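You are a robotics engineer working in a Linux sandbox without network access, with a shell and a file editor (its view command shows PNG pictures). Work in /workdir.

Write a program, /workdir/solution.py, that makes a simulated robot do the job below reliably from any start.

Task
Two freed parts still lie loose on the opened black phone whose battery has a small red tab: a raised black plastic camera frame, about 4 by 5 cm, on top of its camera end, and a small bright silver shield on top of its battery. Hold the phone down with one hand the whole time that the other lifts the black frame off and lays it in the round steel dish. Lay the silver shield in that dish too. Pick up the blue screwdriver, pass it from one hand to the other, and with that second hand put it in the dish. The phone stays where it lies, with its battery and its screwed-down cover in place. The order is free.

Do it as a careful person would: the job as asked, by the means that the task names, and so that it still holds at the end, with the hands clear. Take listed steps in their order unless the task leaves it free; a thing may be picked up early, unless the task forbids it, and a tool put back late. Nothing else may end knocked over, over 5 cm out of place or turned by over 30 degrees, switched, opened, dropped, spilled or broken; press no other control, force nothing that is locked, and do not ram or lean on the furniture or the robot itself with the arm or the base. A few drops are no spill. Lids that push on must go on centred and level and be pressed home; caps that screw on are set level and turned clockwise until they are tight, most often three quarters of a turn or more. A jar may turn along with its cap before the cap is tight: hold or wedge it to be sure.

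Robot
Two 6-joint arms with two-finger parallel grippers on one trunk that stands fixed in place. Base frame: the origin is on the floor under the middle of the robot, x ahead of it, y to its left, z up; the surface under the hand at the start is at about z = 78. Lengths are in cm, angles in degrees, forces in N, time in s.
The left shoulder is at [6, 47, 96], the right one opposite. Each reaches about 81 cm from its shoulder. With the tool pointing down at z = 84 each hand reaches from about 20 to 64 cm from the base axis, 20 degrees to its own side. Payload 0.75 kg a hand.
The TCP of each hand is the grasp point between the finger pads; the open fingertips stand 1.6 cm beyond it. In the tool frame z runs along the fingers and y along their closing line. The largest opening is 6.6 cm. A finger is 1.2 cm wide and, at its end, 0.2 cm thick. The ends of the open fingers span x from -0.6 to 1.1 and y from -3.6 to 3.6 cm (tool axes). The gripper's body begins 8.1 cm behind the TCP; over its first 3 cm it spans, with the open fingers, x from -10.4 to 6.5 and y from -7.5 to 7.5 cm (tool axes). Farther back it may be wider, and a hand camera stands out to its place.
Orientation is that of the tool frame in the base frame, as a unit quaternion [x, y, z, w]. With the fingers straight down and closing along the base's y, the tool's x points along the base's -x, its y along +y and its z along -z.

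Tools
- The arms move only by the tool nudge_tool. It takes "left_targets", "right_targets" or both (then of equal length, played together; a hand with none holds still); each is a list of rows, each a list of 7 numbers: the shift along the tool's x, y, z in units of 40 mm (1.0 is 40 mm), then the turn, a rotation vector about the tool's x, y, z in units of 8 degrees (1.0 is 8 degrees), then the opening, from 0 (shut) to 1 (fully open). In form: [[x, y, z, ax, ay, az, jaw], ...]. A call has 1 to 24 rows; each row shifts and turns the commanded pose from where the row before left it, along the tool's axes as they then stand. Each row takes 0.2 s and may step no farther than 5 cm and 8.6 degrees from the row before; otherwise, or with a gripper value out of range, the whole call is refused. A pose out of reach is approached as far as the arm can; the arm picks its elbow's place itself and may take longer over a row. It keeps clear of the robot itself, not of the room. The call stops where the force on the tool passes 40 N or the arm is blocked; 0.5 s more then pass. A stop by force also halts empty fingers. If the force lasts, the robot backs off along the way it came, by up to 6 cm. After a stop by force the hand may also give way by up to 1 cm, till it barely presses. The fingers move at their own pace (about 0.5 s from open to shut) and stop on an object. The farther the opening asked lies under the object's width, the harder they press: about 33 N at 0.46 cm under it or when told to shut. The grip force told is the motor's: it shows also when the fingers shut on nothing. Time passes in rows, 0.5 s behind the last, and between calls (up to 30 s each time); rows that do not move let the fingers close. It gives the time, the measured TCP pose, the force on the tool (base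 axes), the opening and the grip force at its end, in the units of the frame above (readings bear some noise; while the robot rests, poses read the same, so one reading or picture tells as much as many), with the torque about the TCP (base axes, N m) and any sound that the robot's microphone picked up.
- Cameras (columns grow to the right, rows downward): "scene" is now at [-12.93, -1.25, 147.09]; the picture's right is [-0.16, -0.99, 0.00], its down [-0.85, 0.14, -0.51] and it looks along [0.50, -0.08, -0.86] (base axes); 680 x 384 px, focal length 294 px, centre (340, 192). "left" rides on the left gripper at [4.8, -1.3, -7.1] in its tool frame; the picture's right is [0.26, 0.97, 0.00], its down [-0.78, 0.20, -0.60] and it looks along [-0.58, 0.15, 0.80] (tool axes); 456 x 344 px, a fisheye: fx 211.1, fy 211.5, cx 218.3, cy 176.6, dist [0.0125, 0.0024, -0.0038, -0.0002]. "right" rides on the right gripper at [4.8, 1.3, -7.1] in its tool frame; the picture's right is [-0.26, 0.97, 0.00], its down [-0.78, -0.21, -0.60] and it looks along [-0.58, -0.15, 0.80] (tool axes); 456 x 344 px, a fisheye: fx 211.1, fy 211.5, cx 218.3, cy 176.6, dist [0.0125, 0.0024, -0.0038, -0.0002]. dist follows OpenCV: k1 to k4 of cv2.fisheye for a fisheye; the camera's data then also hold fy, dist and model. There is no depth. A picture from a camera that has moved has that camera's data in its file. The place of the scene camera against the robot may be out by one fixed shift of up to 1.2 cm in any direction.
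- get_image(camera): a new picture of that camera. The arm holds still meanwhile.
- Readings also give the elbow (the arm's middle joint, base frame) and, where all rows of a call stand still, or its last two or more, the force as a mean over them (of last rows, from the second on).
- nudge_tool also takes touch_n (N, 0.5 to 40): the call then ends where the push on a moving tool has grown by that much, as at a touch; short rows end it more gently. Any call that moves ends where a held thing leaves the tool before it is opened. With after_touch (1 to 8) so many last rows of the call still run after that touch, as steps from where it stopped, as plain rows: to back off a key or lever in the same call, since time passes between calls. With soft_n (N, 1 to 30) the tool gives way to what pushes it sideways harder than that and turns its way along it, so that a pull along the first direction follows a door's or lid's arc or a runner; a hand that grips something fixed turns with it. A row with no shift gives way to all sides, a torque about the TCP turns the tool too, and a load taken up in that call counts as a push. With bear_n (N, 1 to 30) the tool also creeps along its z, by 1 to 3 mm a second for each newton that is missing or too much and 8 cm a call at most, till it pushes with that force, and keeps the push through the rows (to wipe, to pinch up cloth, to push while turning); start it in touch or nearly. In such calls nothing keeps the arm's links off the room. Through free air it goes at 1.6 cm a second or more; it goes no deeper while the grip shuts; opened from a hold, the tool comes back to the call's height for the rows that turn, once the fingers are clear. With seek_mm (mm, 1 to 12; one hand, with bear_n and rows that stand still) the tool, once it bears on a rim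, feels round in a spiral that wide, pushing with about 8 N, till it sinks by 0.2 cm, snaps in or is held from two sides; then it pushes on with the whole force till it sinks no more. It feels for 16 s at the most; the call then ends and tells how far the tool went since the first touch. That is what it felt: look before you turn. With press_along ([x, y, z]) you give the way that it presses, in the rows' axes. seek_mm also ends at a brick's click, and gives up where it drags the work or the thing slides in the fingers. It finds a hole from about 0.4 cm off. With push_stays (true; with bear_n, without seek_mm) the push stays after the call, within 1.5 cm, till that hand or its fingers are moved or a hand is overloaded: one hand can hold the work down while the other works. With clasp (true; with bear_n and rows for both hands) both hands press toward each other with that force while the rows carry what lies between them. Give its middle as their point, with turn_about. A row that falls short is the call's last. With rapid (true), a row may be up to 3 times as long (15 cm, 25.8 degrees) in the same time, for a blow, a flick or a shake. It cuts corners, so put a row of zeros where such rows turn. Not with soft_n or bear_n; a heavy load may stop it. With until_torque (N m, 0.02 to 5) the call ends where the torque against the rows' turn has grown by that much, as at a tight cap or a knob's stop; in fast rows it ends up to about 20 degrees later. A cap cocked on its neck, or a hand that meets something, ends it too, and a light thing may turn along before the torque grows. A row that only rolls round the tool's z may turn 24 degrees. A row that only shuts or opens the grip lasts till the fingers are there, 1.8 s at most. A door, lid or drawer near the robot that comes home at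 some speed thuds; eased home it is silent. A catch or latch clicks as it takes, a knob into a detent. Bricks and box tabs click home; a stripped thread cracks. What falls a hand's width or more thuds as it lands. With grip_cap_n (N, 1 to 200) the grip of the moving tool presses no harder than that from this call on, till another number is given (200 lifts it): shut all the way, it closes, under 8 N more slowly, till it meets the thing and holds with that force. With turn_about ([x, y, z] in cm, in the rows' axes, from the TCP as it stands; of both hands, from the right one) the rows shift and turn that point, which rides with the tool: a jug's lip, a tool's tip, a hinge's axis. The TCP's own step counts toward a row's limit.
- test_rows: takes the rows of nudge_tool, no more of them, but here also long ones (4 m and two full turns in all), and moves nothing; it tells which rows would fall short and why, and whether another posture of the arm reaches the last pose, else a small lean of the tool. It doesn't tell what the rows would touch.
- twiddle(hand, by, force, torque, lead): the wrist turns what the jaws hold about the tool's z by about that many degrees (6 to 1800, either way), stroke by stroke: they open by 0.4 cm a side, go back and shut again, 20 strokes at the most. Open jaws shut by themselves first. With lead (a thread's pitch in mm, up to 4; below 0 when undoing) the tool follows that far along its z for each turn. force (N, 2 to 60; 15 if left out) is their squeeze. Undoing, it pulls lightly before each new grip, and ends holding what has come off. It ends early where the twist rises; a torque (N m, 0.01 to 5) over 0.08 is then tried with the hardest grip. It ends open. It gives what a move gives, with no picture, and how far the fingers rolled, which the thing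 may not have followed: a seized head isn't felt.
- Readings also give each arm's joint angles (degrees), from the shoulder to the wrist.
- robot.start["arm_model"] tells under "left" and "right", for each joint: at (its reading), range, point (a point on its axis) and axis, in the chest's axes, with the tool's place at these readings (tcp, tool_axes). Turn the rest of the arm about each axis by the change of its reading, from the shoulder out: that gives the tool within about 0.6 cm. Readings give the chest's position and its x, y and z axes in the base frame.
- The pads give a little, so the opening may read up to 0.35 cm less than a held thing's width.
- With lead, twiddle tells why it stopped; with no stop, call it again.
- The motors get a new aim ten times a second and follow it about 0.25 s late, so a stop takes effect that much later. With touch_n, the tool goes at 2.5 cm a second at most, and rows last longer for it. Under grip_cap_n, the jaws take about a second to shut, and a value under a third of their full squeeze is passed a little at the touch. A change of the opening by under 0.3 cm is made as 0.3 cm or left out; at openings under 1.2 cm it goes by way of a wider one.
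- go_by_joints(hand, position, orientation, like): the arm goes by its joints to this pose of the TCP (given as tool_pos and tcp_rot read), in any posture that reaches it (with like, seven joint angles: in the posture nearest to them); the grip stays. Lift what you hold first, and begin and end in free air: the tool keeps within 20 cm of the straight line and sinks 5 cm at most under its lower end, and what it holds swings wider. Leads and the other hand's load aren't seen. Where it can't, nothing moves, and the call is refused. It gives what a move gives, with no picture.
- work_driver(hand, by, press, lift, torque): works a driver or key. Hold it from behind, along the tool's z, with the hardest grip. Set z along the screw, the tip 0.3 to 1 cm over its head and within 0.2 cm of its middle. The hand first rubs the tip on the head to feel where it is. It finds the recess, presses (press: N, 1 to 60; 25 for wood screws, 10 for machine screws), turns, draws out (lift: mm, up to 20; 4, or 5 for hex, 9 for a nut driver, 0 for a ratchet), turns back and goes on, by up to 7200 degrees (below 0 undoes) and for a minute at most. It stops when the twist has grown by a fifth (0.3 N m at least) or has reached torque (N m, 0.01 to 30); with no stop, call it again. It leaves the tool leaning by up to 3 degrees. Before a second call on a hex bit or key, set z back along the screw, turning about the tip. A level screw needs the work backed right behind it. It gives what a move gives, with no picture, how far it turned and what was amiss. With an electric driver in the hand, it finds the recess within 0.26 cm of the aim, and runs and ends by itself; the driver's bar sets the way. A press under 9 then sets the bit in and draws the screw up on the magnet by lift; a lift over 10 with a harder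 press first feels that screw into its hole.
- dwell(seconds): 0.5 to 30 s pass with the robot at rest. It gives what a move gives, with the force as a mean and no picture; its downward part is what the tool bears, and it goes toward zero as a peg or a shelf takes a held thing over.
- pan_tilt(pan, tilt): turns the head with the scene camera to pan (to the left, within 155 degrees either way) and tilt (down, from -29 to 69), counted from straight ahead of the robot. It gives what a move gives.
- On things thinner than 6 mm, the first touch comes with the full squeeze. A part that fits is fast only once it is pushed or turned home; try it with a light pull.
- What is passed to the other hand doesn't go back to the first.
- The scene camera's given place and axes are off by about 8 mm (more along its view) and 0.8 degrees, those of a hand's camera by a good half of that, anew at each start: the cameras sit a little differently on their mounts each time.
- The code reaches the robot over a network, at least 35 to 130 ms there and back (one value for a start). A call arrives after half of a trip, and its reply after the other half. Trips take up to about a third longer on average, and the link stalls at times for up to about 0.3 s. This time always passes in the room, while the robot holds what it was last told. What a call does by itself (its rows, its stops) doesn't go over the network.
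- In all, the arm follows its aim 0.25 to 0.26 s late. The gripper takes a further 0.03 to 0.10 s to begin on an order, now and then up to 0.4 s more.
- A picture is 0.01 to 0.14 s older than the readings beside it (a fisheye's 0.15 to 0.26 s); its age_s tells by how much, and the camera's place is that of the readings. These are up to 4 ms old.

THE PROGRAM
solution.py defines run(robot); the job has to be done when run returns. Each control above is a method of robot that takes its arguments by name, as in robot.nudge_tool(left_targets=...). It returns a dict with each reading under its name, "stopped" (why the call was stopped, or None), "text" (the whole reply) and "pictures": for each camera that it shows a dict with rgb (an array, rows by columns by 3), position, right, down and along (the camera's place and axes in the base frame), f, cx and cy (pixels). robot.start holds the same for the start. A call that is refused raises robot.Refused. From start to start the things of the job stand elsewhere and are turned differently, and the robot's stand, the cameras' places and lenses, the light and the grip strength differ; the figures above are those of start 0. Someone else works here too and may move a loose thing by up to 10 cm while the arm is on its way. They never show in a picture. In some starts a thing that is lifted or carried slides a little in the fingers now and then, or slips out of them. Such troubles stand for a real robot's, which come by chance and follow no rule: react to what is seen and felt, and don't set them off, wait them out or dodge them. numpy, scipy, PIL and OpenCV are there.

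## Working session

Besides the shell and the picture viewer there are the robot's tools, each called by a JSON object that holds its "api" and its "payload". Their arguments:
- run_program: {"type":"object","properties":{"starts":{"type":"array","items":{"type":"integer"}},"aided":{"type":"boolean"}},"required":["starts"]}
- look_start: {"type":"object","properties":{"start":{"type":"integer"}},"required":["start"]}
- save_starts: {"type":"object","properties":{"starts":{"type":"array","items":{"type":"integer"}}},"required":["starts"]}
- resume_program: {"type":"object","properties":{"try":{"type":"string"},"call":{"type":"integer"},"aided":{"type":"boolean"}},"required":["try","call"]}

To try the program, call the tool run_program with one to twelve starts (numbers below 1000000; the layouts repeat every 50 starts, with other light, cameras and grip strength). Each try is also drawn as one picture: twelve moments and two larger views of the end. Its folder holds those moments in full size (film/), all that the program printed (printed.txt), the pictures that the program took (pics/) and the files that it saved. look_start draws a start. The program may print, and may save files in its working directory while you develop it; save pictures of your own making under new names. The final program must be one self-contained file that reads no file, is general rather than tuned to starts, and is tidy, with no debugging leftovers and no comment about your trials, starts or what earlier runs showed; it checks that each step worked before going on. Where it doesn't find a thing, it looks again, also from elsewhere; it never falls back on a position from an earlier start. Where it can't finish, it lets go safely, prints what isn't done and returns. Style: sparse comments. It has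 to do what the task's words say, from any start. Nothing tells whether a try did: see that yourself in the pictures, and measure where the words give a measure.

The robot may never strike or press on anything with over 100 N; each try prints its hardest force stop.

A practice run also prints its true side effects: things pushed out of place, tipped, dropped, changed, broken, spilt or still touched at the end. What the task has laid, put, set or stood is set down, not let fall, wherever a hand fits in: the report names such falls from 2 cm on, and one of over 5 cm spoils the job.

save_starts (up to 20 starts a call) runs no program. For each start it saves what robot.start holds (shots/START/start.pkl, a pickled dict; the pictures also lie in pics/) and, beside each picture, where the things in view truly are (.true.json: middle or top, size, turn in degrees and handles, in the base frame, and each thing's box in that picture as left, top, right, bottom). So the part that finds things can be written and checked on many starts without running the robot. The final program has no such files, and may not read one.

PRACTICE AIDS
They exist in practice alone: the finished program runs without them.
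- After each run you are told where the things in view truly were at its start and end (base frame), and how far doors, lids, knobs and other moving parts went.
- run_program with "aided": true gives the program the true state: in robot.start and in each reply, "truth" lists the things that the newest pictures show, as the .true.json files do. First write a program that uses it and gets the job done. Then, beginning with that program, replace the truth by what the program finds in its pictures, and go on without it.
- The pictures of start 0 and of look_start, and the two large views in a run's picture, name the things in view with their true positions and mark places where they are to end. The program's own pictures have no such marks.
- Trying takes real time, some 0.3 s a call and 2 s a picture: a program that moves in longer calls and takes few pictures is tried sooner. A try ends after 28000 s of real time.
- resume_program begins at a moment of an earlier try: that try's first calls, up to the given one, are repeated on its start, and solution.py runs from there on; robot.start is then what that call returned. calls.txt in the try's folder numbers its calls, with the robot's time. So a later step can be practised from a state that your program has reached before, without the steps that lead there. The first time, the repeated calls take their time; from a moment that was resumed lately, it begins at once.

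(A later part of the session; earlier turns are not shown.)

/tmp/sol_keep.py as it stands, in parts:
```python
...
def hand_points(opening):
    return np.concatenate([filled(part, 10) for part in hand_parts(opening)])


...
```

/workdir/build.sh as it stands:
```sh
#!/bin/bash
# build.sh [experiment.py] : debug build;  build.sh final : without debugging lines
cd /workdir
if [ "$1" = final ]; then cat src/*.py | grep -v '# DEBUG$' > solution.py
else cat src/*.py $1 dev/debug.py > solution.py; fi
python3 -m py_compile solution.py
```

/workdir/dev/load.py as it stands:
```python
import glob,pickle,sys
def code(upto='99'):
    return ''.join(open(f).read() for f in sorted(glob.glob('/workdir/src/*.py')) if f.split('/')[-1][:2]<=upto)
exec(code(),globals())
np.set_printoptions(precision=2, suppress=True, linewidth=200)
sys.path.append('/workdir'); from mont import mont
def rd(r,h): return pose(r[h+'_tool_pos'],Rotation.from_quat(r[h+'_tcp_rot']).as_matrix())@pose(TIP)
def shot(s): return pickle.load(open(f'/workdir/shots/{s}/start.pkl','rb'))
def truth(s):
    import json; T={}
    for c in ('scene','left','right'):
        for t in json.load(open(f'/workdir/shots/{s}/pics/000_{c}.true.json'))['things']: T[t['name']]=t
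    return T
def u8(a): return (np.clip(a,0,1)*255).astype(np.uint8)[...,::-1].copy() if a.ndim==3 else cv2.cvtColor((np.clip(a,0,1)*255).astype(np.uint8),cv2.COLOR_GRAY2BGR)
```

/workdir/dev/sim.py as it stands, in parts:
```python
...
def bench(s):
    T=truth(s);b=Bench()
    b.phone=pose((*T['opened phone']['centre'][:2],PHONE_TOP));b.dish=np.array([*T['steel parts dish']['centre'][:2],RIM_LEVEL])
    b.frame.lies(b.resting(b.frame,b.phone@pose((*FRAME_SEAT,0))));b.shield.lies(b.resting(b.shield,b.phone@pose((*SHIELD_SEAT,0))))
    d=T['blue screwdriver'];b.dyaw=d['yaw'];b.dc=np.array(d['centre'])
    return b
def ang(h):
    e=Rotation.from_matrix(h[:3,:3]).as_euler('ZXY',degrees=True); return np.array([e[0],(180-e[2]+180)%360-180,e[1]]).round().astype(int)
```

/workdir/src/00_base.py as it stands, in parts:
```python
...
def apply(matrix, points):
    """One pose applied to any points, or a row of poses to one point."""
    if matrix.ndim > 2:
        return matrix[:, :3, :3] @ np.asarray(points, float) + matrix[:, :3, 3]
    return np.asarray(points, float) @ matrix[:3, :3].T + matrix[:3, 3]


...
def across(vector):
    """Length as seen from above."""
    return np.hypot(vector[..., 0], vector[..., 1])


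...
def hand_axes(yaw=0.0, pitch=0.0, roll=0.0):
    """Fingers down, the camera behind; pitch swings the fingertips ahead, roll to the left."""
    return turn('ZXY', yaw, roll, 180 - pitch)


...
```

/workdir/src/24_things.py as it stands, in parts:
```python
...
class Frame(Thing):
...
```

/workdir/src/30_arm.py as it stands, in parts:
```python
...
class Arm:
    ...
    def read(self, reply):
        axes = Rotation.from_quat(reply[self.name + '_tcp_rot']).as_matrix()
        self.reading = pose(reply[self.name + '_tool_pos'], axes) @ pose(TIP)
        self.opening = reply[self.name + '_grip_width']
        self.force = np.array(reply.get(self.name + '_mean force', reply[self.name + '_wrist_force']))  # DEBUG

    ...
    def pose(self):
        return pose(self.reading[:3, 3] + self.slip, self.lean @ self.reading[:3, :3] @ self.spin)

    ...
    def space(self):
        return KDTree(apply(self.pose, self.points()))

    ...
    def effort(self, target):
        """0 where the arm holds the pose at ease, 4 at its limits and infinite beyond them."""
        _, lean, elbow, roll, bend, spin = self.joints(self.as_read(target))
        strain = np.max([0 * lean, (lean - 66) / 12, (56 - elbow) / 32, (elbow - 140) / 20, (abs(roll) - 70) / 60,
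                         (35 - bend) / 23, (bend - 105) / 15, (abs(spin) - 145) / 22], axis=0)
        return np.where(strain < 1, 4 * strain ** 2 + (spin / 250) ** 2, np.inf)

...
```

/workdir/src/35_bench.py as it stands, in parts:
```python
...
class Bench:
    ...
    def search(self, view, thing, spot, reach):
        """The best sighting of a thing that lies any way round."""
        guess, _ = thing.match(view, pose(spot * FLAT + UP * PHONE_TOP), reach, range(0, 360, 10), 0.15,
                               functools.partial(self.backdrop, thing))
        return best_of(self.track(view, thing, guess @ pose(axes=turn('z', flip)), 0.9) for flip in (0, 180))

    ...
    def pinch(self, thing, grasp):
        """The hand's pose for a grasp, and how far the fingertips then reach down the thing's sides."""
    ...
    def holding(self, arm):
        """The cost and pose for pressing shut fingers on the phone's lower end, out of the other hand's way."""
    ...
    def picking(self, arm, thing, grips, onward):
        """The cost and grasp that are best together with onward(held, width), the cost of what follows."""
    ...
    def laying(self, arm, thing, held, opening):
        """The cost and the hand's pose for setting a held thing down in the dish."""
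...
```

View /workdir/v/a.png

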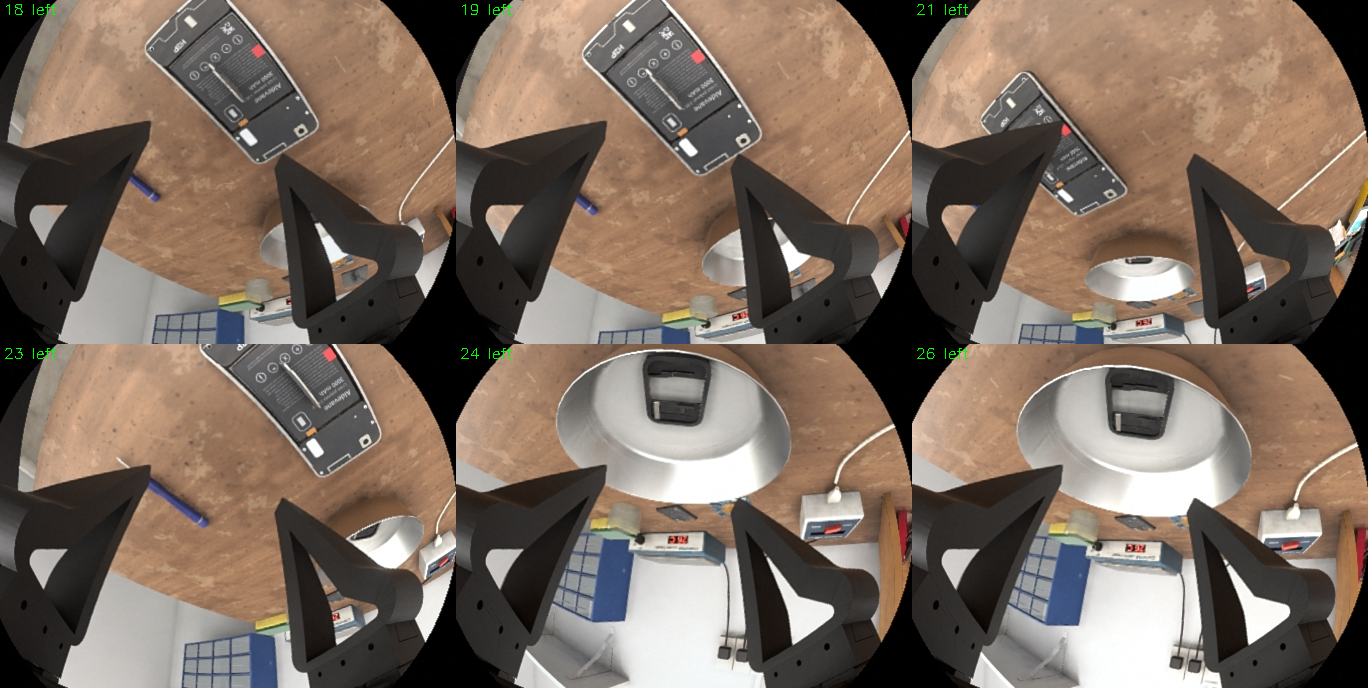

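```bash
cd /workdir; cat dev/slips.py; for t in black silver blue; do echo == $t; python dev/slips.py $t 028 029 031 040 043 2>&1 | cut -c1-200 | tail -20; done; ls -d runs/028* runs/029* runs/031* runs/040* runs/043* | wc -l
```

```text
import glob,re,sys
for f in sorted(sum((glob.glob(f'/workdir/runs/{p}*/log.txt') for p in sys.argv[2:]),[])):
    L=open(f).read().split('\n'); name=sys.argv[1]
    for i,l in enumerate(L):
        if re.search(r' grasp \w+ .*'+name,l):
            g=re.search(r'grasp (\w+) .*x=(.*?), yaw=(.*?), pitch=(.*?), width=(.*?),',l)
            if not g: continue
            out=f"{f.split('/')[-2]:12s} {g[1][0]} x{g[2]} yaw{g[3]} p{g[4]} "; press=[];moves=0;shut=False
            for m in L[i+1:]:
                if ' press ' in m and not shut: press.append(re.search(r'\[(.*?)\] F \[(.*?)\]',m).groups())
                if re.search(r'jaw \w+ 0 ',m) and not shut: shut=True; out+=f"presses {len(press)} z {press[-1][0].split()[2]} Fz {press[-1][1].split()[2]} w {m.split()[-1]} "; continue
                if shut and ' move ' in m: moves+=1; out+=m.split(' w ')[1].split()[0]+' '
                if 'TROUBLE' in m: out+='  <<< '+m[12:50]+' '+(re.search(r'row \d+',prev) or [''])[0]; break
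                if shut and ' jaw ' in m: break
                prev=m
            print(out)
== black
031_start22  l x0 yaw0 p5 presses 1 z -0.06 Fz 10.8 w 3.94 3.94 3.94 3.94 3.94 3.94 3.94 
031_start23  l x0 yaw0 p0 presses 1 z -0.05 Fz 9.7 w 3.96 3.94 3.94 3.94 3.94 3.94 
031_start24  l x0 yaw0 p5 presses 1 z -0.08 Fz 9.3 w 3.97 3.97 3.97 3.97 3.97 3.97 
031_start25  l x0 yaw0 p5 presses 1 z -0.1 Fz 9. w 3.95 3.95 3.95 3.95 3.95 3.95 
031_start26  l x0 yaw0 p5 presses 1 z -0.1 Fz 10.9 w 3.95 3.95 3.95 3.95 3.95 3.95 3.95 3.95 
031_start27  r x0 yaw90 p35 presses 1 z 0.02 Fz 6.5 w 5.6 5.6 5.6 5.6 5.6 5.6 
031_start28  l x0 yaw0 p10 presses 1 z -0.06 Fz 7. w 3.93 3.93 3.93 3.93 3.93 3.93 
043_start0   l x0 yaw0 p5 presses 1 z -0.09 Fz 9.8 w 3.94 3.94   <<< the black frame slipped out of the lef row 11
043_start19  r x1 yaw0 p20 presses 1 z 0.01 Fz 10.7 w 3.84 3.84 3.84 3.84 3.84 3.84 
043_start29  l x0 yaw0 p10 presses 1 z -0.03 Fz 10.4 w 3.94 3.94 3.94 3.94 3.94 3.94 
043_start30  l x1 yaw0 p10 presses 1 z -0.05 Fz 7.7 w 3.88 3.86 3.86 3.86 3.86 3.86 
043_start32  l x0 yaw0 p10 presses 2 z -0.04 Fz 12.3 w 3.96 3.96 3.96 3.96 3.96 3.96 
043_start33  l x0 yaw0 p20 presses 2 z -0.07 Fz 13.9 w 3.95 3.95 3.95 3.95 3.95 3.95 
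043_start34  r x0 yaw0 p10 presses 1 z -0.02 Fz 7. w 3.95 3.95 3.95 3.95 3.95 3.95 
043_start36  l x0 yaw0 p10 presses 1 z -0.1 Fz 9.1 w 3.94 3.94 3.94 3.94 3.94 3.94 
043_start37  l x0 yaw0 p15 presses 1 z -0.06 Fz 7.1 w 3.94 3.94 3.94 3.94 3.94 3.94 
043_start38  l x0 yaw0 p10 presses 1 z -0.03 Fz 7.2 w 3.95 3.95 3.95 3.95 3.95 3.95 
043_start39  l x1 yaw0 p10 presses 1 z -0.09 Fz 6.5 w 3.89   <<< the black frame slipped out of the lef row 7
043_start39  l x1 yaw0 p10 presses 1 z -0.07 Fz 5.6 w 3.89 3.85 3.85 3.85 3.85 3.85 
043_start8   l x0 yaw0 p5 presses 2 z -0.05 Fz 11.7 w 3.98 3.95 3.95 3.95 3.95 3.95 
== silver
040_start12  r x0 yaw0 p35 presses 1 z 0.03 Fz 9.1 w 1.76 1.76 1.76 
040_start12  r x0 yaw0 p35 presses 1 z 0.06 Fz 9.4 w 1.76 1.76 1.76 1.76 1.76 1.76 
040_start18  l x0 yaw0 p35 presses 1 z 0. Fz 8.2 w 1.76 1.76 1.76 
040_start18  l x0 yaw0 p35 presses 1 z -0.01 Fz 9.4 w 2.46 
040_start3   l x0 yaw0 p40 presses 1 z 0.08 Fz 8.9 w 1.76 1.76 1.76 
040_start3   l x0 yaw180 p40 presses 1 z 0.2 Fz 7.6 w 1.76 1.76 1.76 1.76 1.76 1.76 
043_start0   l x0 yaw0 p35 presses 1 z 0.04 Fz 8.3 w 1.77 1.77 1.77 1.77 1.77 1.77 
043_start19  r x0 yaw0 p30 presses 1 z 0.05 Fz 7.6 w 1.74 1.74 1.74 1.74 1.74 1.74 
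043_start29  l x0 yaw0 p35 presses 1 z 0.02 Fz 10.4 w 1.79 1.77 1.77 1.77 1.77 1.77 
043_start30  l x0 yaw0 p45 presses 1 z 0.08 Fz 8.7 w 1.79   <<< the silver shield slipped out of the l row 10
043_start30  l x0 yaw0 p45 presses 1 z 0.07 Fz 8.1 w 1.77 1.77 1.75   <<< the silver shield slipped out of the l row 5
043_start32  l x-0.7 yaw0 p40 presses 1 z 0.05 Fz 7.6 w 1.78 1.75 1.75 1.75 1.75 1.75 
043_start33  l x0 yaw0 p35 presses 2 z 0.03 Fz 9. w 1.75 1.75 1.75 1.75 1.75 1.75 
043_start34  r x0 yaw0 p30 presses 1 z 0.05 Fz 7.8 w 1.77 1.77 1.77 1.77 1.77 1.77 
043_start36  l x0 yaw0 p45 presses 1 z 0.05 Fz 8.7 w 1.73 1.73 1.73 1.73 1.73 1.73 
043_start37  l x0 yaw0 p40 presses 1 z 0.05 Fz 10.2 w 1.75 1.75 1.75 1.75 1.75 1.75 
043_start38  l x0.7 yaw0 p40 presses 1 z 0.08 Fz 8.6 w 1.74 1.74 1.74 1.74 1.74 1.74 
043_start39  l x0 yaw0 p40 presses 1 z 0.05 Fz 8.1 w 1.76   <<< the silver shield slipped out of the l row 9
043_start39  l x0 yaw180 p40 presses 1 z 0.01 Fz 7.7 w 1.76 1.76 1.76 1.76 1.76 1.76 
043_start8   l x0 yaw0 p35 presses 1 z 0.08 Fz 8.1 w 1.75 1.75 1.75 1.75 1.75 1.75 1.75 
== blue
031_start23  r x2.35 yaw0 p-20 presses 2 z -0.01 Fz 9.4 w 0.84 0.84 0.84 
031_start24  r x2.35 yaw0 p0 presses 2 z -0.25 Fz 9.2 w 0.84 0.84 0.84 
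031_start25  r x2.35 yaw0 p0 presses 1 z 0.3 Fz 19.5 w 0.84 0.84 0.84 
031_start26  r x2.35 yaw0 p0 presses 2 z 0.02 Fz 18.6 w 0.84 0.84 0.84 
031_start27  r x2.35 yaw0 p-5 presses 1 z 0.18 Fz 14.1 w 0.84 0.84 0.84 
031_start28  r x2.35 yaw0 p-10 presses 2 z -0.12 Fz 12.9 w 0.84 0.84 0.84 
043_start0   r x2.35 yaw0 p0 presses 2 z -0.22 Fz 6. w 0.83 0.83 0.83 
043_start19  r x2.35 yaw0 p-5 presses 3 z -0.74 Fz 9.9 w 0.84 0.84 0.84 
043_start29  r x2.35 yaw180 p0   <<< the blue screwdriver is no longer wher 
043_start29  r x2.35 yaw0 p0 presses 3 z -0.4 Fz 12.3 w 0.83 0.83 0.83 
043_start30  r x2.35 yaw180 p0 presses 1 z -0.17 Fz 12.3 w 0.85 0.85 0.83 
043_start32  r x2.35 yaw0 p10   <<< the blue screwdriver is no longer wher 
043_start32  r x2.35 yaw0 p0 presses 2 z -0.21 Fz 8.4 w 0.84 0.84 0.84 
043_start33  r x2.35 yaw0 p0 presses 3 z -0.95 Fz 11.3 w 0.84 0.84 0.84 
043_start34  r x2.35 yaw0 p-5 presses 2 z -0.5 Fz 6.8 w 0.85 0.85 0.82 
043_start36  r x2.35 yaw0 p-20 presses 1 z 0.34 Fz 12.8 w 0.85 0.85 0.85 
043_start37  r x2.35 yaw0 p0 presses 3 z -0.65 Fz 12.2 w 0.85 0.85 0.85 
043_start38  r x2.35 yaw0 p0 presses 2 z -0.05 Fz 12.3 w 0.83 0.83 0.83 
043_start39  r x2.35 yaw0 p0 presses 1 z -0.15 Fz 12.2 w 0.83 0.83 0.83 
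043_start8   r x2.35 yaw180 p0 presses 2 z -0.06 Fz 10.9 w 0.82 0.82 0.82 
45
```

```bash
cd /workdir; cat dev/sim.py; cat dev/h19.py; grep -h " lay " runs/043_start*/log.txt | cut -c1-110
```

```text
exec(open('/workdir/dev/load.py').read())
import time
def say(*a): pass
def keep(*a): pass
def verdict(*a): return ''
class R0: start=shot(0)
L,R=Arm(R0,'left'),Arm(R0,'right');L.partner,R.partner=R,L
for a in (L,R): a.reading=pose((28,30*a.side,100),hand_axes())
def bench(s):
    T=truth(s);b=Bench()
    b.phone=pose((*T['opened phone']['centre'][:2],PHONE_TOP));b.dish=np.array([*T['steel parts dish']['centre'][:2],RIM_LEVEL])
    b.frame.lies(b.resting(b.frame,b.phone@pose((*FRAME_SEAT,0))));b.shield.lies(b.resting(b.shield,b.phone@pose((*SHIELD_SEAT,0))))
    d=T['blue screwdriver'];b.dyaw=d['yaw'];b.dc=np.array(d['centre'])
    return b
def ang(h):
    e=Rotation.from_matrix(h[:3,:3]).as_euler('ZXY',degrees=True); return np.array([e[0],(180-e[2]+180)%360-180,e[1]]).round().astype(int)
exec(open('/workdir/dev/sim.py').read())
rng=np.random.default_rng(0)
name=sys.argv[1]; res=[]
for s in range(0,40,int(sys.argv[2])):
    b=bench(s);T=getattr(b,name)
    for rep in range(3):
        for t in b.things: t.pose=None
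        r=rng.uniform(0.5,2.4 if name=='frame' else 3.5 if name=='shield' else 1.2);a=rng.uniform(0,6.28)
        T.lies(b.resting(T,pose(b.dish+(r*np.cos(a),r*np.sin(a),0),turn('z',rng.uniform(0,360)))))
        out=f'{s} dish {b.dish[:2].round()} off {(T.guess-b.dish)[:2].round(1)} yaw {heading(T.pose[:3,0]):.0f} ';ok=[]
        for arm in (L,R):
            g=next(b.grasps(arm,T,T.grips),None)
            ok.append(g is not None)
            out+=f'| {arm.name[0]} '+('-' if g is None else f'{g[0]:.1f} x{g[1].x} {g[1].yaw} p{g[1].pitch} o{g[1].opening:.1f} ')
        res.append(ok+[any(ok)])
        if len(sys.argv)>3: print(out,flush=True)
print(np.mean(res,0))
 40 lay 2.9 [-33  30   0] [-1.67  1.1  79.52] [-45.63  60.64  54.61  10.46  35.78 -19.17]
 71 lay 2.3 [-34  35   0] [ 0.42 -0.28 78.65] [-45.74  64.01  50.97  13.28  31.3  -21.29]
 74 lay 1.7 [-34  35   0] [ 0.41 -0.28 78.65] [-46.22  64.44  50.09  13.11  31.73 -21.09]
132 lay 5.1 [-44  20   0] [-1.07  1.05 80.02] [-44.25  60.07  51.43   0.01  48.5   -0.02]
137 lay 4.4 [-45  20   0] [-1.06  1.06 80.22] [-44.78  59.42  52.31  -0.04  48.28   0.11]
 40 lay 0.9 [11 25  0] [-1.83 -1.11 78.62] [ 44.91  62.71  50.17 -18.78  47.6   44.56]
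 43 lay 0.6 [10 25  0] [-1.84 -1.09 78.62] [ 44.29  62.17  51.23 -18.94  47.11  44.82]
 78 lay 0.8 [10 30  0] [ 2.85 -1.78 78.26] [ 41.91  64.69  48.47 -22.77  43.04  45.38]
 81 lay 0.7 [10 30  0] [ 2.84 -1.81 78.26] [ 41.41  64.42  49.01 -22.89  42.79  45.54]
140 lay 6.4 [-48  35   0] [-0.44  1.62 80.64] [-47.29  66.83  41.31  -0.85  36.87   1.42]
145 lay 5.7 [-48  35   0] [-0.46  1.61 80.69] [-46.65  66.22  42.52  -0.85  36.27   1.4 ]
 40 lay 2.3 [-25  25   0] [-2.27  1.04 79.08] [-36.49  64.02  46.81   7.12  44.86 -15.92]
 43 lay 1.7 [-25  25   0] [-2.27  1.05 79.08] [-36.83  64.23  46.4    7.1   45.07 -15.88]
 78 lay 1.6 [-15  35   0] [ 0.68  0.6  78.65] [-38.18  65.62  47.75  22.65  36.04 -38.05]
 81 lay 1.4 [-15  35   0] [ 0.68  0.59 78.65] [-38.36  66.67  45.63  22.08  37.02 -37.34]
153 lay 4.2 [ 15  20 -15] [-1.06 -1.83 80.37] [-41.26  65.68  41.48  11.18  50.   -64.27]
158 lay 3.8 [-55  20  15] [ 0.38  2.09 80.21] [-34.75  61.33  50.04   8.72  44.88  18.42]
 41 lay 10.3 [-34  50   0] [-2.47  1.7  80.22] [-34.5   75.01  32.02  -0.    22.97   0.  ]
 44 lay 9.1 [-35  50   0] [-2.47  1.71 80.22] [-34.73  75.75  30.52  -0.    23.73   0.  ]
101 lay 14.1 [-35  50   0] [-1.64  1.14 80.37] [-34.67  75.13  32.36   0.    22.51  -0.  ]
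104 lay 12.9 [-36  50   0] [-1.62  1.18 80.37] [-36.13  76.97  28.63   0.    24.4    0.  ]
172 lay 15.6 [-37  45   0] [-0.8   0.6  81.23] [-36.88  72.86  33.61  -0.08  28.53   0.11]
180 lay 12.7 [-35  45   0] [-0.82  0.57 81.22] [-34.57  71.65  36.09  -0.03  27.25   0.04]
 44 lay 3.0 [-30  35   0] [-1.73  1.   79.53] [-42.39  64.48  48.56  13.03  33.28 -21.2 ]
 47 lay 2.4 [-30  35   0] [-1.73  1.   79.53] [-42.58  64.65  48.23  12.97  33.44 -21.13]
 82 lay 2.6 [-30  40   0] [ 2.48  0.29 78.94] [-40.74  69.4   41.72  13.65  30.08 -20.03]
 85 lay 2.2 [-30  40   0] [ 1.67 -0.09 78.65] [-41.24  69.43  42.26  14.91  29.71 -21.83]
154 lay 5.7 [-10  20 -15] [-1.73 -1.22 80.17] [-42.03  67.95  36.8   -1.74  50.49 -34.06]
159 lay 5.0 [-60  20  15] [ 0.54  2.05 80.16] [-39.16  66.36  39.76   8.1   50.08  19.27]
 41 lay 3.2 [-29  40   0] [-0.87  0.48 79.63] [-41.51  66.12  47.33  17.09  28.29 -24.8 ]
 44 lay 2.6 [-29  40   0] [-0.88  0.48 79.63] [-41.34  66.45  46.66  16.9   28.61 -24.58]
 80 lay 5.1 [-29  35   0] [-2.63  1.45 79.69] [-41.45  63.91  49.02  13.17  33.43 -21.46]
 83 lay 4.3 [-29  35   0] [-2.63  1.45 79.69] [-41.5   63.54  49.76  13.3   33.07 -21.62]
141 lay 7.3 [-59  20  15] [ 0.51  2.06 80.31] [-38.39  67.88  37.15   7.95  51.16  19.51]
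146 lay 6.2 [-59  20  15] [ 0.51  2.06 80.38] [-38.27  67.43  38.04   7.97  50.71  19.52]
 40 lay 0.7 [-1 10  0] [-1.52 -1.48 78.43] [41.05 64.7  43.73 -7.38 64.27 44.54]
 43 lay 0.8 [ 9 15  0] [-1.86 -1.05 78.63] [41.86 60.64 51.97 -9.87 55.11 37.68]
 78 lay 0.4 [-1 30  0] [ 2.98 -1.55 78.27] [ 42.6   62.65  52.46 -28.64  45.91  60.24]
 81 lay 0.5 [-1 30  0] [ 2.97 -1.56 78.27] [ 42.36  62.84  52.06 -28.55  46.08  60.11]
139 lay 7.6 [-50  40   0] [-0.65  0.76 80.7 ] [-49.77  66.8   43.9   -0.01  29.3    0.02]
144 lay 6.0 [-50  40   0] [-0.65  0.76 80.61] [-49.65  64.9   47.7   -0.03  27.4    0.05]
 41 lay 4.2 [-39  40   0] [-1.17  0.94 79.89] [-38.94  65.65  47.83   0.    26.53  -0.  ]
 44 lay 3.4 [-39  40   0] [-1.16  0.95 79.89] [-39.17  65.56  48.     0.    26.44  -0.  ]
 79 lay 4.9 [-29  45   0] [ 2.04  0.58 79.73] [-39.99  70.17  41.07  18.02  25.37 -24.06]
 82 lay 4.5 [-39  45   0] [ 0.39 -0.32 79.09] [-39.3   67.33  48.18   0.    19.49  -0.  ]
137 lay 7.1 [-40  30   0] [-0.77  0.64 79.97] [-39.42  65.83  44.34  -0.07  39.84   0.13]
142 lay 6.0 [-39  35   0] [-0.77  0.64 80.37] [-39.48  62.66  52.22   0.02  30.12  -0.02]
 40 lay 3.3 [-22  40   0] [-0.92  0.38 79.65] [-35.    65.76  48.04  17.32  27.96 -25.07]
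 43 lay 2.7 [-23  40   0] [-0.92  0.38 79.65] [-35.16  65.87  47.83  17.26  28.06 -25.  ]
 79 lay 4.5 [-13  40   0] [ 0.    2.3  79.71] [-35.29  66.29  46.5   27.46  32.48 -41.41]
 82 lay 4.3 [-13  40   0] [ 0.01  2.3  79.71] [-35.55  66.47  46.14  27.33  32.64 -41.25]
139 lay 7.1 [-53  20  15] [ 0.29  2.1  80.21] [-32.37  68.82  35.26   7.86  52.1   19.64]
144 lay 5.8 [-53  20  15] [ 0.29  2.1  80.18] [-32.37  68.63  35.65   7.9   51.91  19.58]
 40 lay 3.2 [-31  35   0] [-1.71  1.03 79.55] [-43.5   64.37  48.79  13.08  33.17 -21.27]
 43 lay 2.4 [-31  35   0] [-1.71  1.04 79.55] [-43.78  64.42  48.69  13.06  33.22 -21.25]
 78 lay 3.1 [-41  40   0] [ 0.    0.   78.65] [-41.4   68.24  44.64  -0.    27.12   0.  ]
 81 lay 2.2 [-42  40   0] [ 0.    0.   78.65] [-41.52  68.64  43.81  -0.    27.54   0.  ]
138 lay 5.6 [-72  20  15] [ 0.95  1.9  80.12] [-39.18  67.64  37.56   1.68  50.03  34.2 ]
143 lay 4.2 [-72  20  15] [ 0.95  1.9  80.28] [-39.08  66.86  39.03   1.63  49.34  34.33]
 64 lay 4.0 [-35  40   0] [-2.45  1.73 79.79] [-47.93  66.24  45.8   16.61  29.7  -24.35]
 67 lay 3.1 [-35  40   0] [-2.45  1.74 79.79] [-48.09  66.13  46.01  16.67  29.6  -24.41]
125 lay 4.2 [-45  40   0] [ 0.35 -0.36 78.65] [-45.49  72.28  36.53  -0.    31.19   0.  ]
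128 lay 3.3 [-46  40   0] [ 0.35 -0.36 78.65] [-45.57  74.05  32.96   0.    33.    -0.  ]
184 lay 6.0 [-46  30   0] [-0.51  1.6  80.01] [-44.9   68.38  38.48  -0.5   43.14   0.95]
189 lay 5.0 [-46  30   0] [-1.58  0.55 80.04] [-46.46  67.7   39.65   0.52  42.66  -0.99]
 41 lay 2.2 [-16  25   0] [-2.4   0.69 79.3 ] [-40.05  58.8   56.88  14.85  42.22 -33.14]
 44 lay 1.7 [-16  25   0] [-2.4  0.7 79.3] [-40.37  58.51  57.44  14.94  41.96 -33.26]
 79 lay 1.1 [-6 35  0] [ 1.16  1.38 78.64] [-40.84  60.78  57.41  33.02  36.47 -56.87]
 82 lay 1.0 [-7 35  0] [ 1.19  1.36 78.64] [-41.82  61.16  56.65  32.73  36.78 -56.5 ]
154 lay 3.2 [-57  15  15] [ 0.46  2.07 80.13] [-37.73  57.2   57.49  11.77  46.55  15.  ]
159 lay 2.0 [-58  15  15] [ 0.48  2.07 80.13] [-38.25  56.79  58.3   11.82  46.15  14.97]
```

```bash
cd /workdir; for r in 028 029 031 040 043; do grep -H -B1 "slipped" runs/${r}_start*/log.txt | grep -v "^--" | cut -c6-120 | sed 's/\/log.txt//' | grep -E "slipped|stopped in row" | paste - - | awk '{print}' | sed -E 's/ +/ /g; s/nudge_tool stopped in//; s/: the held thing left.*TROUBLE//' | cut -c1-130; done; cat src/00_base.py | sed -n 1,140p
```

```text
028_start12- 79 [call 79]  row 17 (right hand) the silver shield slipped out of the right hand
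028_start3- 80 [call 80]  row 17 (left hand) the silver shield slipped out of the left hand
028_start6- 49 [call 49]  row 4 (left hand) the black frame slipped out of the left hand
028_start6- 82 [call 82]  row 13 (left hand) the silver shield slipped out of the left hand
028_start9- 40 [call 40]  row 10 (left hand) the black frame slipped out of the left hand
028_start9-103 [call 103]  row 17 (left hand) the silver shield slipped out of the left hand
029_start10- 78 [call 78]  row 8 (right hand) the silver shield slipped out of the right hand
029_start10-105 [call 105]  row 7 (right hand) the silver shield slipped out of the right hand
029_start19- 41 [call 41]  row 10 (right hand) the black frame slipped out of the right hand
029_start19: 64 TROUBLE the black frame slipped out of the right hand	029_start2- 79 [call 79]  row 6 (right hand): the held thing
029_start2: 79 TROUBLE the silver shield slipped out of the right hand	029_start2-102 [call 102]  row 15 (right hand): the held th
029_start2:102 TROUBLE the silver shield slipped out of the right hand	029_start31- 83 [call 83]  row 16 (right hand): the held th
029_start31: 83 TROUBLE the silver shield slipped out of the right hand	029_start35- 41 [call 41]  row 7 (right hand): the held th
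029_start35: 41 TROUBLE the black frame slipped out of the right hand	029_start35-104 [call 104]  row 14 (right hand): the held th
029_start35:104 TROUBLE the silver shield slipped out of the right hand	029_start35-135 [call 135]  row 9 (right hand): the held t
029_start35:135 TROUBLE the blue screwdriver slipped out of the right hand	029_start7- 79 [call 79]  row 12 (left hand): the held 
029_start7: 79 TROUBLE the silver shield slipped out of the left hand	029_start7-114 [call 114]  row 9 (left hand): the held thing
029_start7:114 TROUBLE the silver shield slipped out of the left hand	
031_start17- 80 [call 80]  row 16 (left hand) the silver shield slipped out of the left hand
031_start17-127 [call 127]  row 7 (right hand) the blue screwdriver slipped out of the right hand
031_start17-151 [call 151]  row 10 (right hand) the blue screwdriver slipped out of the right hand
031_start18- 80 [call 80]  row 14 (left hand) the silver shield slipped out of the left hand
031_start22- 80 [call 80]  row 17 (left hand) the silver shield slipped out of the left hand
031_start25- 79 [call 79]  row 6 (left hand) the silver shield slipped out of the left hand
031_start27- 79 [call 79]  row 9 (right hand) the silver shield slipped out of the right hand
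031_start27-103 [call 103]  row 9 (right hand) the silver shield slipped out of the right hand
031_start27-205 [call 205]  row 5 (left hand) the silver shield slipped out of the left hand
031_start27-233 [call 233]  row 4 (left hand) the silver shield slipped out of the left hand
031_start27-262 [call 262]  row 5 (left hand) the silver shield slipped out of the left hand
031_start27-291 [call 291]  row 7 (left hand) the silver shield slipped out of the left hand
031_start28- 80 [call 80]  row 9 (left hand) the silver shield slipped out of the left hand
031_start28-106 [call 106]  row 15 (right hand) the silver shield slipped out of the right hand
043_start0- 41 [call 41]  row 11 (left hand) the black frame slipped out of the left hand
043_start30- 79 [call 79]  row 10 (left hand) the silver shield slipped out of the left hand
043_start30-105 [call 105]  row 5 (left hand) the silver shield slipped out of the left hand
043_start39- 41 [call 41]  row 7 (left hand) the black frame slipped out of the left hand
043_start39-103 [call 103]  row 9 (left hand) the silver shield slipped out of the left hand
"""Clear the loose parts off the opened phone and hand the screwdriver over into the dish.

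Lengths are in cm and angles in degrees. Poses are 4 x 4 matrices; the pose of a hand is
that of the middle of its fingertip edge, with the tool's axes.
"""
import collections
import contextlib
import functools
import itertools

import cv2
import numpy as np
from numpy.linalg import inv, norm
from scipy.ndimage import map_coordinates
from scipy.optimize import least_squares, linprog
from scipy.spatial import ConvexHull, KDTree
from scipy.spatial.transform import Rotation

TABLE = 78.0
UP = np.array([0.0, 0.0, 1.0])
FLAT = np.array([1.0, 1.0, 0.0])
MAX_OPENING = 6.6
TIP = np.array([0.27, 0.0, 1.6])
TIP_HALF_WIDTH = 0.48
LENS_ANGLE = 1.08
WOOD = np.array([0.63, 0.485, 0.39])


class Trouble(Exception):
    """A step did not work out."""


class Unseen(Trouble):
    """A picture does not show what it should."""


# ---------------------------------------------------------------- geometry

def combinations(*ranges):
    """One array for each range, such that together they run through all combinations."""
    return [values.ravel() for values in np.meshgrid(*ranges)]


def turn(axes, *angles):
    angles = np.stack(np.broadcast_arrays(*angles), -1)
    matrices = Rotation.from_euler(axes, angles.reshape(-1, len(axes)), degrees=True).as_matrix()
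    return matrices.reshape(*angles.shape[:-1], 3, 3)


def pose(place=(0, 0, 0), axes=np.eye(3)):
    matrix = np.zeros(np.broadcast_shapes(np.shape(place)[:-1], axes.shape[:-2]) + (4, 4))
    matrix[..., :3, :3], matrix[..., :3, 3], matrix[..., 3, 3] = axes, place, 1
    return matrix


def small_move(x):
    return pose(x[:3], Rotation.from_rotvec(x[3:], degrees=True).as_matrix())


def apply(matrix, points):
    """One pose applied to any points, or a row of poses to one point."""
    if matrix.ndim > 2:
        return matrix[:, :3, :3] @ np.asarray(points, float) + matrix[:, :3, 3]
    return np.asarray(points, float) @ matrix[:3, :3].T + matrix[:3, 3]


def shifted(matrix, offset):
    return pose(offset) @ matrix


def raised(matrix, height):
    return shifted(matrix, UP * height)


def backed(hand, distance):
    return hand @ pose(-UP * distance)


def twist(a, b):
    """Rotation vector from the axes of pose a to those of b, in a's axes."""
    return Rotation.from_matrix(a[:3, :3].T @ b[:3, :3]).as_rotvec(degrees=True)


def gap(a, b):
    return norm(a[:3, 3] - b[:3, 3]), norm(twist(a, b))


def between(a, b, count):
    """Even steps from pose a to pose b, along the shortest way."""
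    shares = np.arange(1, count + 1)[:, None] / count
    return pose(a[:3, 3] + (b[:3, 3] - a[:3, 3]) * shares,
                a[:3, :3] @ Rotation.from_rotvec(twist(a, b) * shares, degrees=True).as_matrix())


def heading(vector):
    return np.degrees(np.arctan2(vector[1], vector[0]))


def unit(vector):
    return vector / norm(vector, axis=-1, keepdims=True)


def across(vector):
    """Length as seen from above."""
    return np.hypot(vector[..., 0], vector[..., 1])


def best_first(costs):
    order = np.argsort(costs)
    return order[np.isfinite(costs[order])]


def hand_axes(yaw=0.0, pitch=0.0, roll=0.0):
    """Fingers down, the camera behind; pitch swings the fingertips ahead, roll to the left."""
    return turn('ZXY', yaw, roll, 180 - pitch)


def tips_on(spot, axes):
    """The hand whose fingertip edge rests on a spot with its lower corner."""
    edge = axes[..., 0]
    return pose(spot + edge * TIP_HALF_WIDTH * np.clip(8 * edge[..., 2:], -1, 1), axes)


# ---------------------------------------------------------------- cameras

def contrast(rgb, first, second):
    return (rgb[..., first] - rgb[..., second]) / (rgb[..., first] + rgb[..., second] + 0.1)


def ramp(value, zero, one):
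    return np.clip((value - zero) / (one - zero), 0, 1)


def balanced(rgb):
    """The picture without its camera's exposure and colour cast, judged by the wood."""
    wood = (np.abs(contrast(rgb, 0, 2) - 0.27) < 0.15) & (contrast(rgb, 0, 1) > 0.04) & (rgb[..., 0] > 0.3)
    return rgb * (WOOD / np.median(rgb[wood], axis=0)).astype(np.float32) if wood.sum() > 500 else rgb


class View:
```

```bash
cd /workdir; cat dev/e25.py; grep -H "EXP" runs/045_start*/log.txt | cut -c1-200; awk '$1>=39 && $1<=43' runs/043_start0/log.txt | cut -c1-170; cat > dev/dz.py <<'E'
import glob,re,sys,numpy as np
out={}
for f in sorted(sum((glob.glob(f'/workdir/runs/{p}*/log.txt') for p in sys.argv[1:]),[])):
    L=open(f).read().split('\n'); name=None; armed=False
    for i,l in enumerate(L):
        g=re.search(r' grasp \w+ (\w+) ',l)
        if g: name=g[1]; armed=False; done=False
        if ' lay ' in l and name and not done: armed=True; done=True
        if 'TROUBLE' in l: armed=False
        if armed and ' move ' in l: off=float(re.search(r'off \[(.*?)\]',l)[1].split()[2])
        g=re.search(r'dish quality (\S+) (\S+) dz (\S+)',l)
        if g and armed:
            out.setdefault(name,[]).append((float(g[3]),off)); armed=False
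for k,v in out.items():
    v=np.array(v); print(k,len(v),'dz',v[:,0].mean().round(2),v[:,0].std().round(2),np.sort(v[:,0])[[0,1,2,-3,-2,-1]],'off',v[:,1].mean().round(2),v[:,1].std().round(2),'sum min',np.sort(v.sum(1))[:3])
E
python dev/dz.py 028 029 031 043
```

```text
def _drop(self, arm, z):
    bench, thing, opening = self.bench, arm.load, arm.width + 0.7
    _, hand = bench.laying(arm, thing, arm.held, opening)
    over_dish = shifted(raised(hand, 5.5), -bench.dish)
    self.hover(arm, self.fix_on_dish, lambda: shifted(over_dish, bench.dish))
    _, hand = bench.laying(arm, thing, arm.held, opening)
    hand = raised(hand, z - (hand @ arm.held)[2, 3])
    arm.settle(hand)
    self.look(arm)
    say('EXP drop', thing.name, (arm.pose @ arm.held)[:3, 3], [(k, v['centre']) for k, v in SPY.truth.items() if k in ('camera frame', 'shield can')])
    arm.let_go(); arm.set_jaw(opening + 0.5)
    arm.exit = raised(arm.pose, 3); arm.back_out()

def _exp(self):
    self.survey()
    k = {3: 0, 5: 1, 7: 2}[STARTS[round(self.robot.start['left_tool_pos'][2], 2)]]
    for thing, z in ((self.bench.frame, (83.3, 82.6, 83.9)[k]), (self.bench.shield, (86, 87.5, 84.5)[k])):
        self.persist(lambda: _drop(self, self.fetch(thing), z), 4)
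        self.persist(self.tidy_up, 3)
Job.run = _exp
STARTS = {111.16: 3, 105.82: 5, 111.01: 7}
runs/045_start3/log.txt: 46 EXP drop black frame [58.24  6.83 83.26] [('camera frame', [57.9, 6.8, 83.3]), ('shield can', [34.6, 10.0, 78.8])]
runs/045_start3/log.txt: 86 EXP drop silver shield [60.11  5.78 86.27] [('camera frame', [58.4, 6.9, 78.6]), ('shield can', [60.5, 5.5, 86.5])]
runs/045_start5/log.txt: 46 EXP drop black frame [54.62  6.8  82.56] [('camera frame', [54.4, 7.1, 82.7]), ('shield can', [34.6, 5.0, 78.8])]
runs/045_start7/log.txt: 46 EXP drop black frame [52.91  0.87 83.73] [('camera frame', [52.6, 0.6, 83.7]), ('shield can', [34.7, 9.9, 78.8])]
runs/045_start7/log.txt: 80 EXP drop silver shield [54.09 -0.37 84.63] [('camera frame', [53.0, 0.4, 78.6]), ('shield can', [54.6, -0.7, 84.8])]
 39 jaw left 0 3.94
 40 move left to [41.11 10.07 84.62] off [-0.14  0.1  -0.47] 0.5 F [-2.51  2.96 -8.99] w 3.94 effort 0.04
 40 lay 2.9 [-33  30   0] [-1.67  1.1  79.52] [-45.63  60.64  54.61  10.46  35.78 -19.17]
 41    [call 41] nudge_tool stopped in row 11 (left hand): the held thing left the tool; the commanded pose is now the measured one
 41 TROUBLE the black frame slipped out of the left hand
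 43 bear right [29.63  8.38 78.94] [-0.99 -1.37  9.24]
black 41 dz -0.14 0.27 [-0.86 -0.63 -0.59  0.23  0.35  0.39] off -0.19 0.21 sum min [-1.28 -1.07 -0.9 ]
silver 29 dz -0.18 0.3 [-0.79 -0.78 -0.52  0.15  0.17  0.8 ] off -0.3 0.27 sum min [-1.36 -1.2  -1.15]
blue 41 dz -0.14 0.26 [-0.86 -0.71 -0.64  0.22  0.29  0.43] off -0.3 0.22 sum min [-1.08 -1.04 -1.01]
```

```bash
cd /workdir; ./build.sh >/dev/null; cat dev/load.py; cat > dev/h20.py <<'E'
exec(open('/workdir/dev/sim.py').read())
Frame.pitch=float(sys.argv[1]); Frame.tilt_cost=float(sys.argv[2])
if len(sys.argv)>4: Frame.grips=[g for g in Frame.grips if g[1]==90]
res=[]
for s in range(0,40,int(sys.argv[3])):
    b=bench(s);T=b.frame
    for a in (L,R): a.reading=pose((28,30*a.side,100),hand_axes()); a.opening=6.6
    st=lambda arm:0.75*max(0,across(T.guess-arm.shoulder)-50)**2+max(0,across(b.dish-arm.shoulder)-62)**2
    arm=min((L,R),key=st)
    c,h=b.holding(arm.partner)
    if h is None: print(s,'no hold'); continue
    arm.partner.reading=h; arm.partner.opening=0
    cost,g=b.picking(arm,T,T.grips,lambda held,w:b.laying(arm,T,held,w+0.7)[0])
    if g is None: print(s,'no grasp'); continue
    hand=b.pinch(T,g)[0]; held=inv(hand)@T.pose
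    lc,lh=b.laying(arm,T,held,g.width+0.7)
    tilt=np.degrees(np.arccos(abs((lh@held)[2,2])))
    apart=arm.partner.space().query(apply(hand,hand_points(g.opening)))[0].min()
    print(s,arm.name[0],f'd{across(b.dish-arm.shoulder):.0f} r{across(T.guess-b.dish):.0f} hold {c:.1f} {ang(h)} apart {apart:.1f} | x{g.x} {g.yaw} p{g.pitch} e{arm.effort(hand):.1f} | lay {lc:.1f} {ang(lh)} e{arm.effort(lh):.1f} tilt {tilt:.0f} z {(lh@held)[2,3]:.1f}',flush=True)
    res.append((tilt,arm.effort(lh),apart))
print(np.mean(res,0))
E
export OMP_NUM_THREADS=1; (python dev/h20.py 0 0.03 3 > v/o1.txt &  python dev/h20.py 30 0.1 3 > v/o2.txt; wait); cat v/o1.txt v/o2.txt
```

```text
import glob,pickle,sys
def code(upto='99'):
    return ''.join(open(f).read() for f in sorted(glob.glob('/workdir/src/*.py')) if f.split('/')[-1][:2]<=upto)
exec(code(),globals())
np.set_printoptions(precision=2, suppress=True, linewidth=200)
sys.path.append('/workdir'); from mont import mont
def rd(r,h): return pose(r[h+'_tool_pos'],Rotation.from_quat(r[h+'_tcp_rot']).as_matrix())@pose(TIP)
def shot(s): return pickle.load(open(f'/workdir/shots/{s}/start.pkl','rb'))
def truth(s):
    import json; T={}
    for c in ('scene','left','right'):
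        for t in json.load(open(f'/workdir/shots/{s}/pics/000_{c}.true.json'))['things']: T[t['name']]=t
    return T
def u8(a): return (np.clip(a,0,1)*255).astype(np.uint8)[...,::-1].copy() if a.ndim==3 else cv2.cvtColor((np.clip(a,0,1)*255).astype(np.uint8),cv2.COLOR_GRAY2BGR)
0 l d66 r16 hold 0.4 [ 60  30 -10] apart 3.3 | x0 0 p5 e0.0 | lay 2.1 [-44  30   0] e0.0 tilt 25 z 79.5
3 l d68 r20 hold 0.4 [ 60  30 -10] apart 3.3 | x0 0 p5 e0.0 | lay 2.6 [-37  35   0] e0.1 tilt 30 z 79.8
6 l d69 r15 hold 0.4 [ 60  30 -20] apart 3.1 | x0 0 p15 e0.0 | lay 2.1 [-38  35   0] e0.1 tilt 20 z 79.5
9 l d67 r15 hold 1.0 [-30  20  20] apart 3.1 | x0 0 p5 e0.1 | lay 2.3 [-42  30   0] e0.2 tilt 25 z 79.5
12 r d67 r18 hold 2.6 [ 30  20 -20] apart 3.3 | x1 0 p15 e0.6 | lay 1.7 [38 30  0] e0.2 tilt 15 z 79.1
15 l d72 r18 hold 1.0 [-30  20  20] apart 3.5 | x1 0 p10 e0.1 | lay 3.5 [-45  40   0] e0.7 tilt 30 z 79.7
18 l d67 r17 hold 1.0 [-30  20  20] apart 3.1 | x0 0 p5 e0.1 | lay 2.2 [-39  30   0] e0.1 tilt 25 z 79.5
21 r d64 r18 hold 3.1 [-30  10 -40] apart 2.3 | x0 90 p30 e0.1 | lay 0.4 [39 30  0] e0.2 tilt 0 z 78.4
24 l d68 r16 hold 1.0 [-30  20  20] apart 3.1 | x0 0 p5 e0.1 | lay 2.5 [-41  35   0] e0.2 tilt 30 z 79.7
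27 l d71 r17 hold 1.0 [-30  20  20] apart 3.5 | x1 0 p10 e0.1 | lay 3.1 [-45  40   0] e0.4 tilt 30 z 79.7
30 l d71 r19 hold 0.4 [ 60  30 -20] apart 3.1 | x0 0 p15 e0.0 | lay 3.1 [-33  40   0] e0.5 tilt 25 z 79.8
33 l d70 r15 hold 1.0 [ 60  25 -40] apart 4.7 | x0 0 p20 e0.1 | lay 2.6 [-39  40   0] e0.5 tilt 20 z 79.6
36 l d70 r20 hold 1.0 [-30  20  20] apart 3.5 | x1 0 p10 e0.1 | lay 2.9 [-29  40   0] e0.3 tilt 30 z 79.7
39 l d71 r17 hold 1.0 [-30  20  20] apart 3.5 | x1 0 p10 e0.1 | lay 3.3 [-45  40   0] e0.5 tilt 30 z 79.7
[23.93  0.29  3.32]
0 l d66 r16 hold 1.1 [ 60  30 -10] apart 2.9 | x0 180 p20 e0.9 | lay 1.9 [-44  25   0] e0.3 tilt 5 z 79.0
3 l d68 r20 hold 1.1 [ 60  30 -10] apart 2.9 | x0 180 p20 e0.9 | lay 3.0 [-37  30   0] e0.6 tilt 10 z 79.2
6 l d69 r15 hold 0.8 [ 60  35 -30] apart 2.5 | x0 0 p30 e0.1 | lay 2.1 [-38  35   0] e0.1 tilt 5 z 79.7
9 l d67 r15 hold 1.6 [-30  20  20] apart 3.4 | x0 270 p35 e0.1 | lay 1.3 [-42  35   0] e0.3 tilt 0 z 79.3
12 r d67 r18 hold 2.8 [ 30  20 -20] apart 4.1 | x0 90 p35 e0.1 | lay 1.2 [38 35  0] e0.2 tilt 0 z 79.3
15 l d72 r18 hold 1.6 [-30  20  20] apart 3.3 | x1 0 p15 e0.1 | lay 5.2 [-45  40   0] e0.7 tilt 25 z 79.8
18 l d67 r17 hold 1.6 [-30  20  20] apart 3.4 | x0 270 p35 e0.1 | lay 1.2 [-39  35   0] e0.2 tilt 0 z 79.3
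21 r d64 r18 hold 2.4 [-30  10 -40] apart 2.3 | x0 90 p30 e0.1 | lay 0.4 [39 30  0] e0.2 tilt 0 z 78.4
24 l d68 r16 hold 1.6 [-30  20  20] apart 3.4 | x0 270 p35 e0.1 | lay 1.5 [-41  35   0] e0.2 tilt 0 z 79.5
27 l d71 r17 hold 1.6 [-30  20  20] apart 4.1 | x0 270 p40 e0.1 | lay 3.4 [-45  40   0] e1.1 tilt nan z 79.9
30 l d71 r19 hold 0.8 [ 60  35 -30] apart 2.4 | x1 0 p35 e0.1 | lay 2.8 [-33  40   0] e0.5 tilt 5 z 79.8
33 l d70 r15 hold 0.9 [ 60  35 -30] apart 2.5 | x0 0 p30 e0.1 | lay 2.8 [-39  35   0] e0.5 tilt 5 z 79.7
36 l d70 r20 hold 1.6 [-30  20  20] apart 4.1 | x0 270 p40 e0.1 | lay 2.8 [-39  40   0] e0.8 tilt nan z 79.9
39 l d71 r17 hold 1.6 [-30  20  20] apart 3.3 | x1 0 p15 e0.1 | lay 5.0 [-45  40   0] e0.5 tilt 25 z 79.8
[ nan 0.45 3.19]/workdir/dev/h20.py:17: RuntimeWarning: invalid value encountered in arccos
  tilt=np.degrees(np.arccos(abs((lh@held)[2,2])))
```

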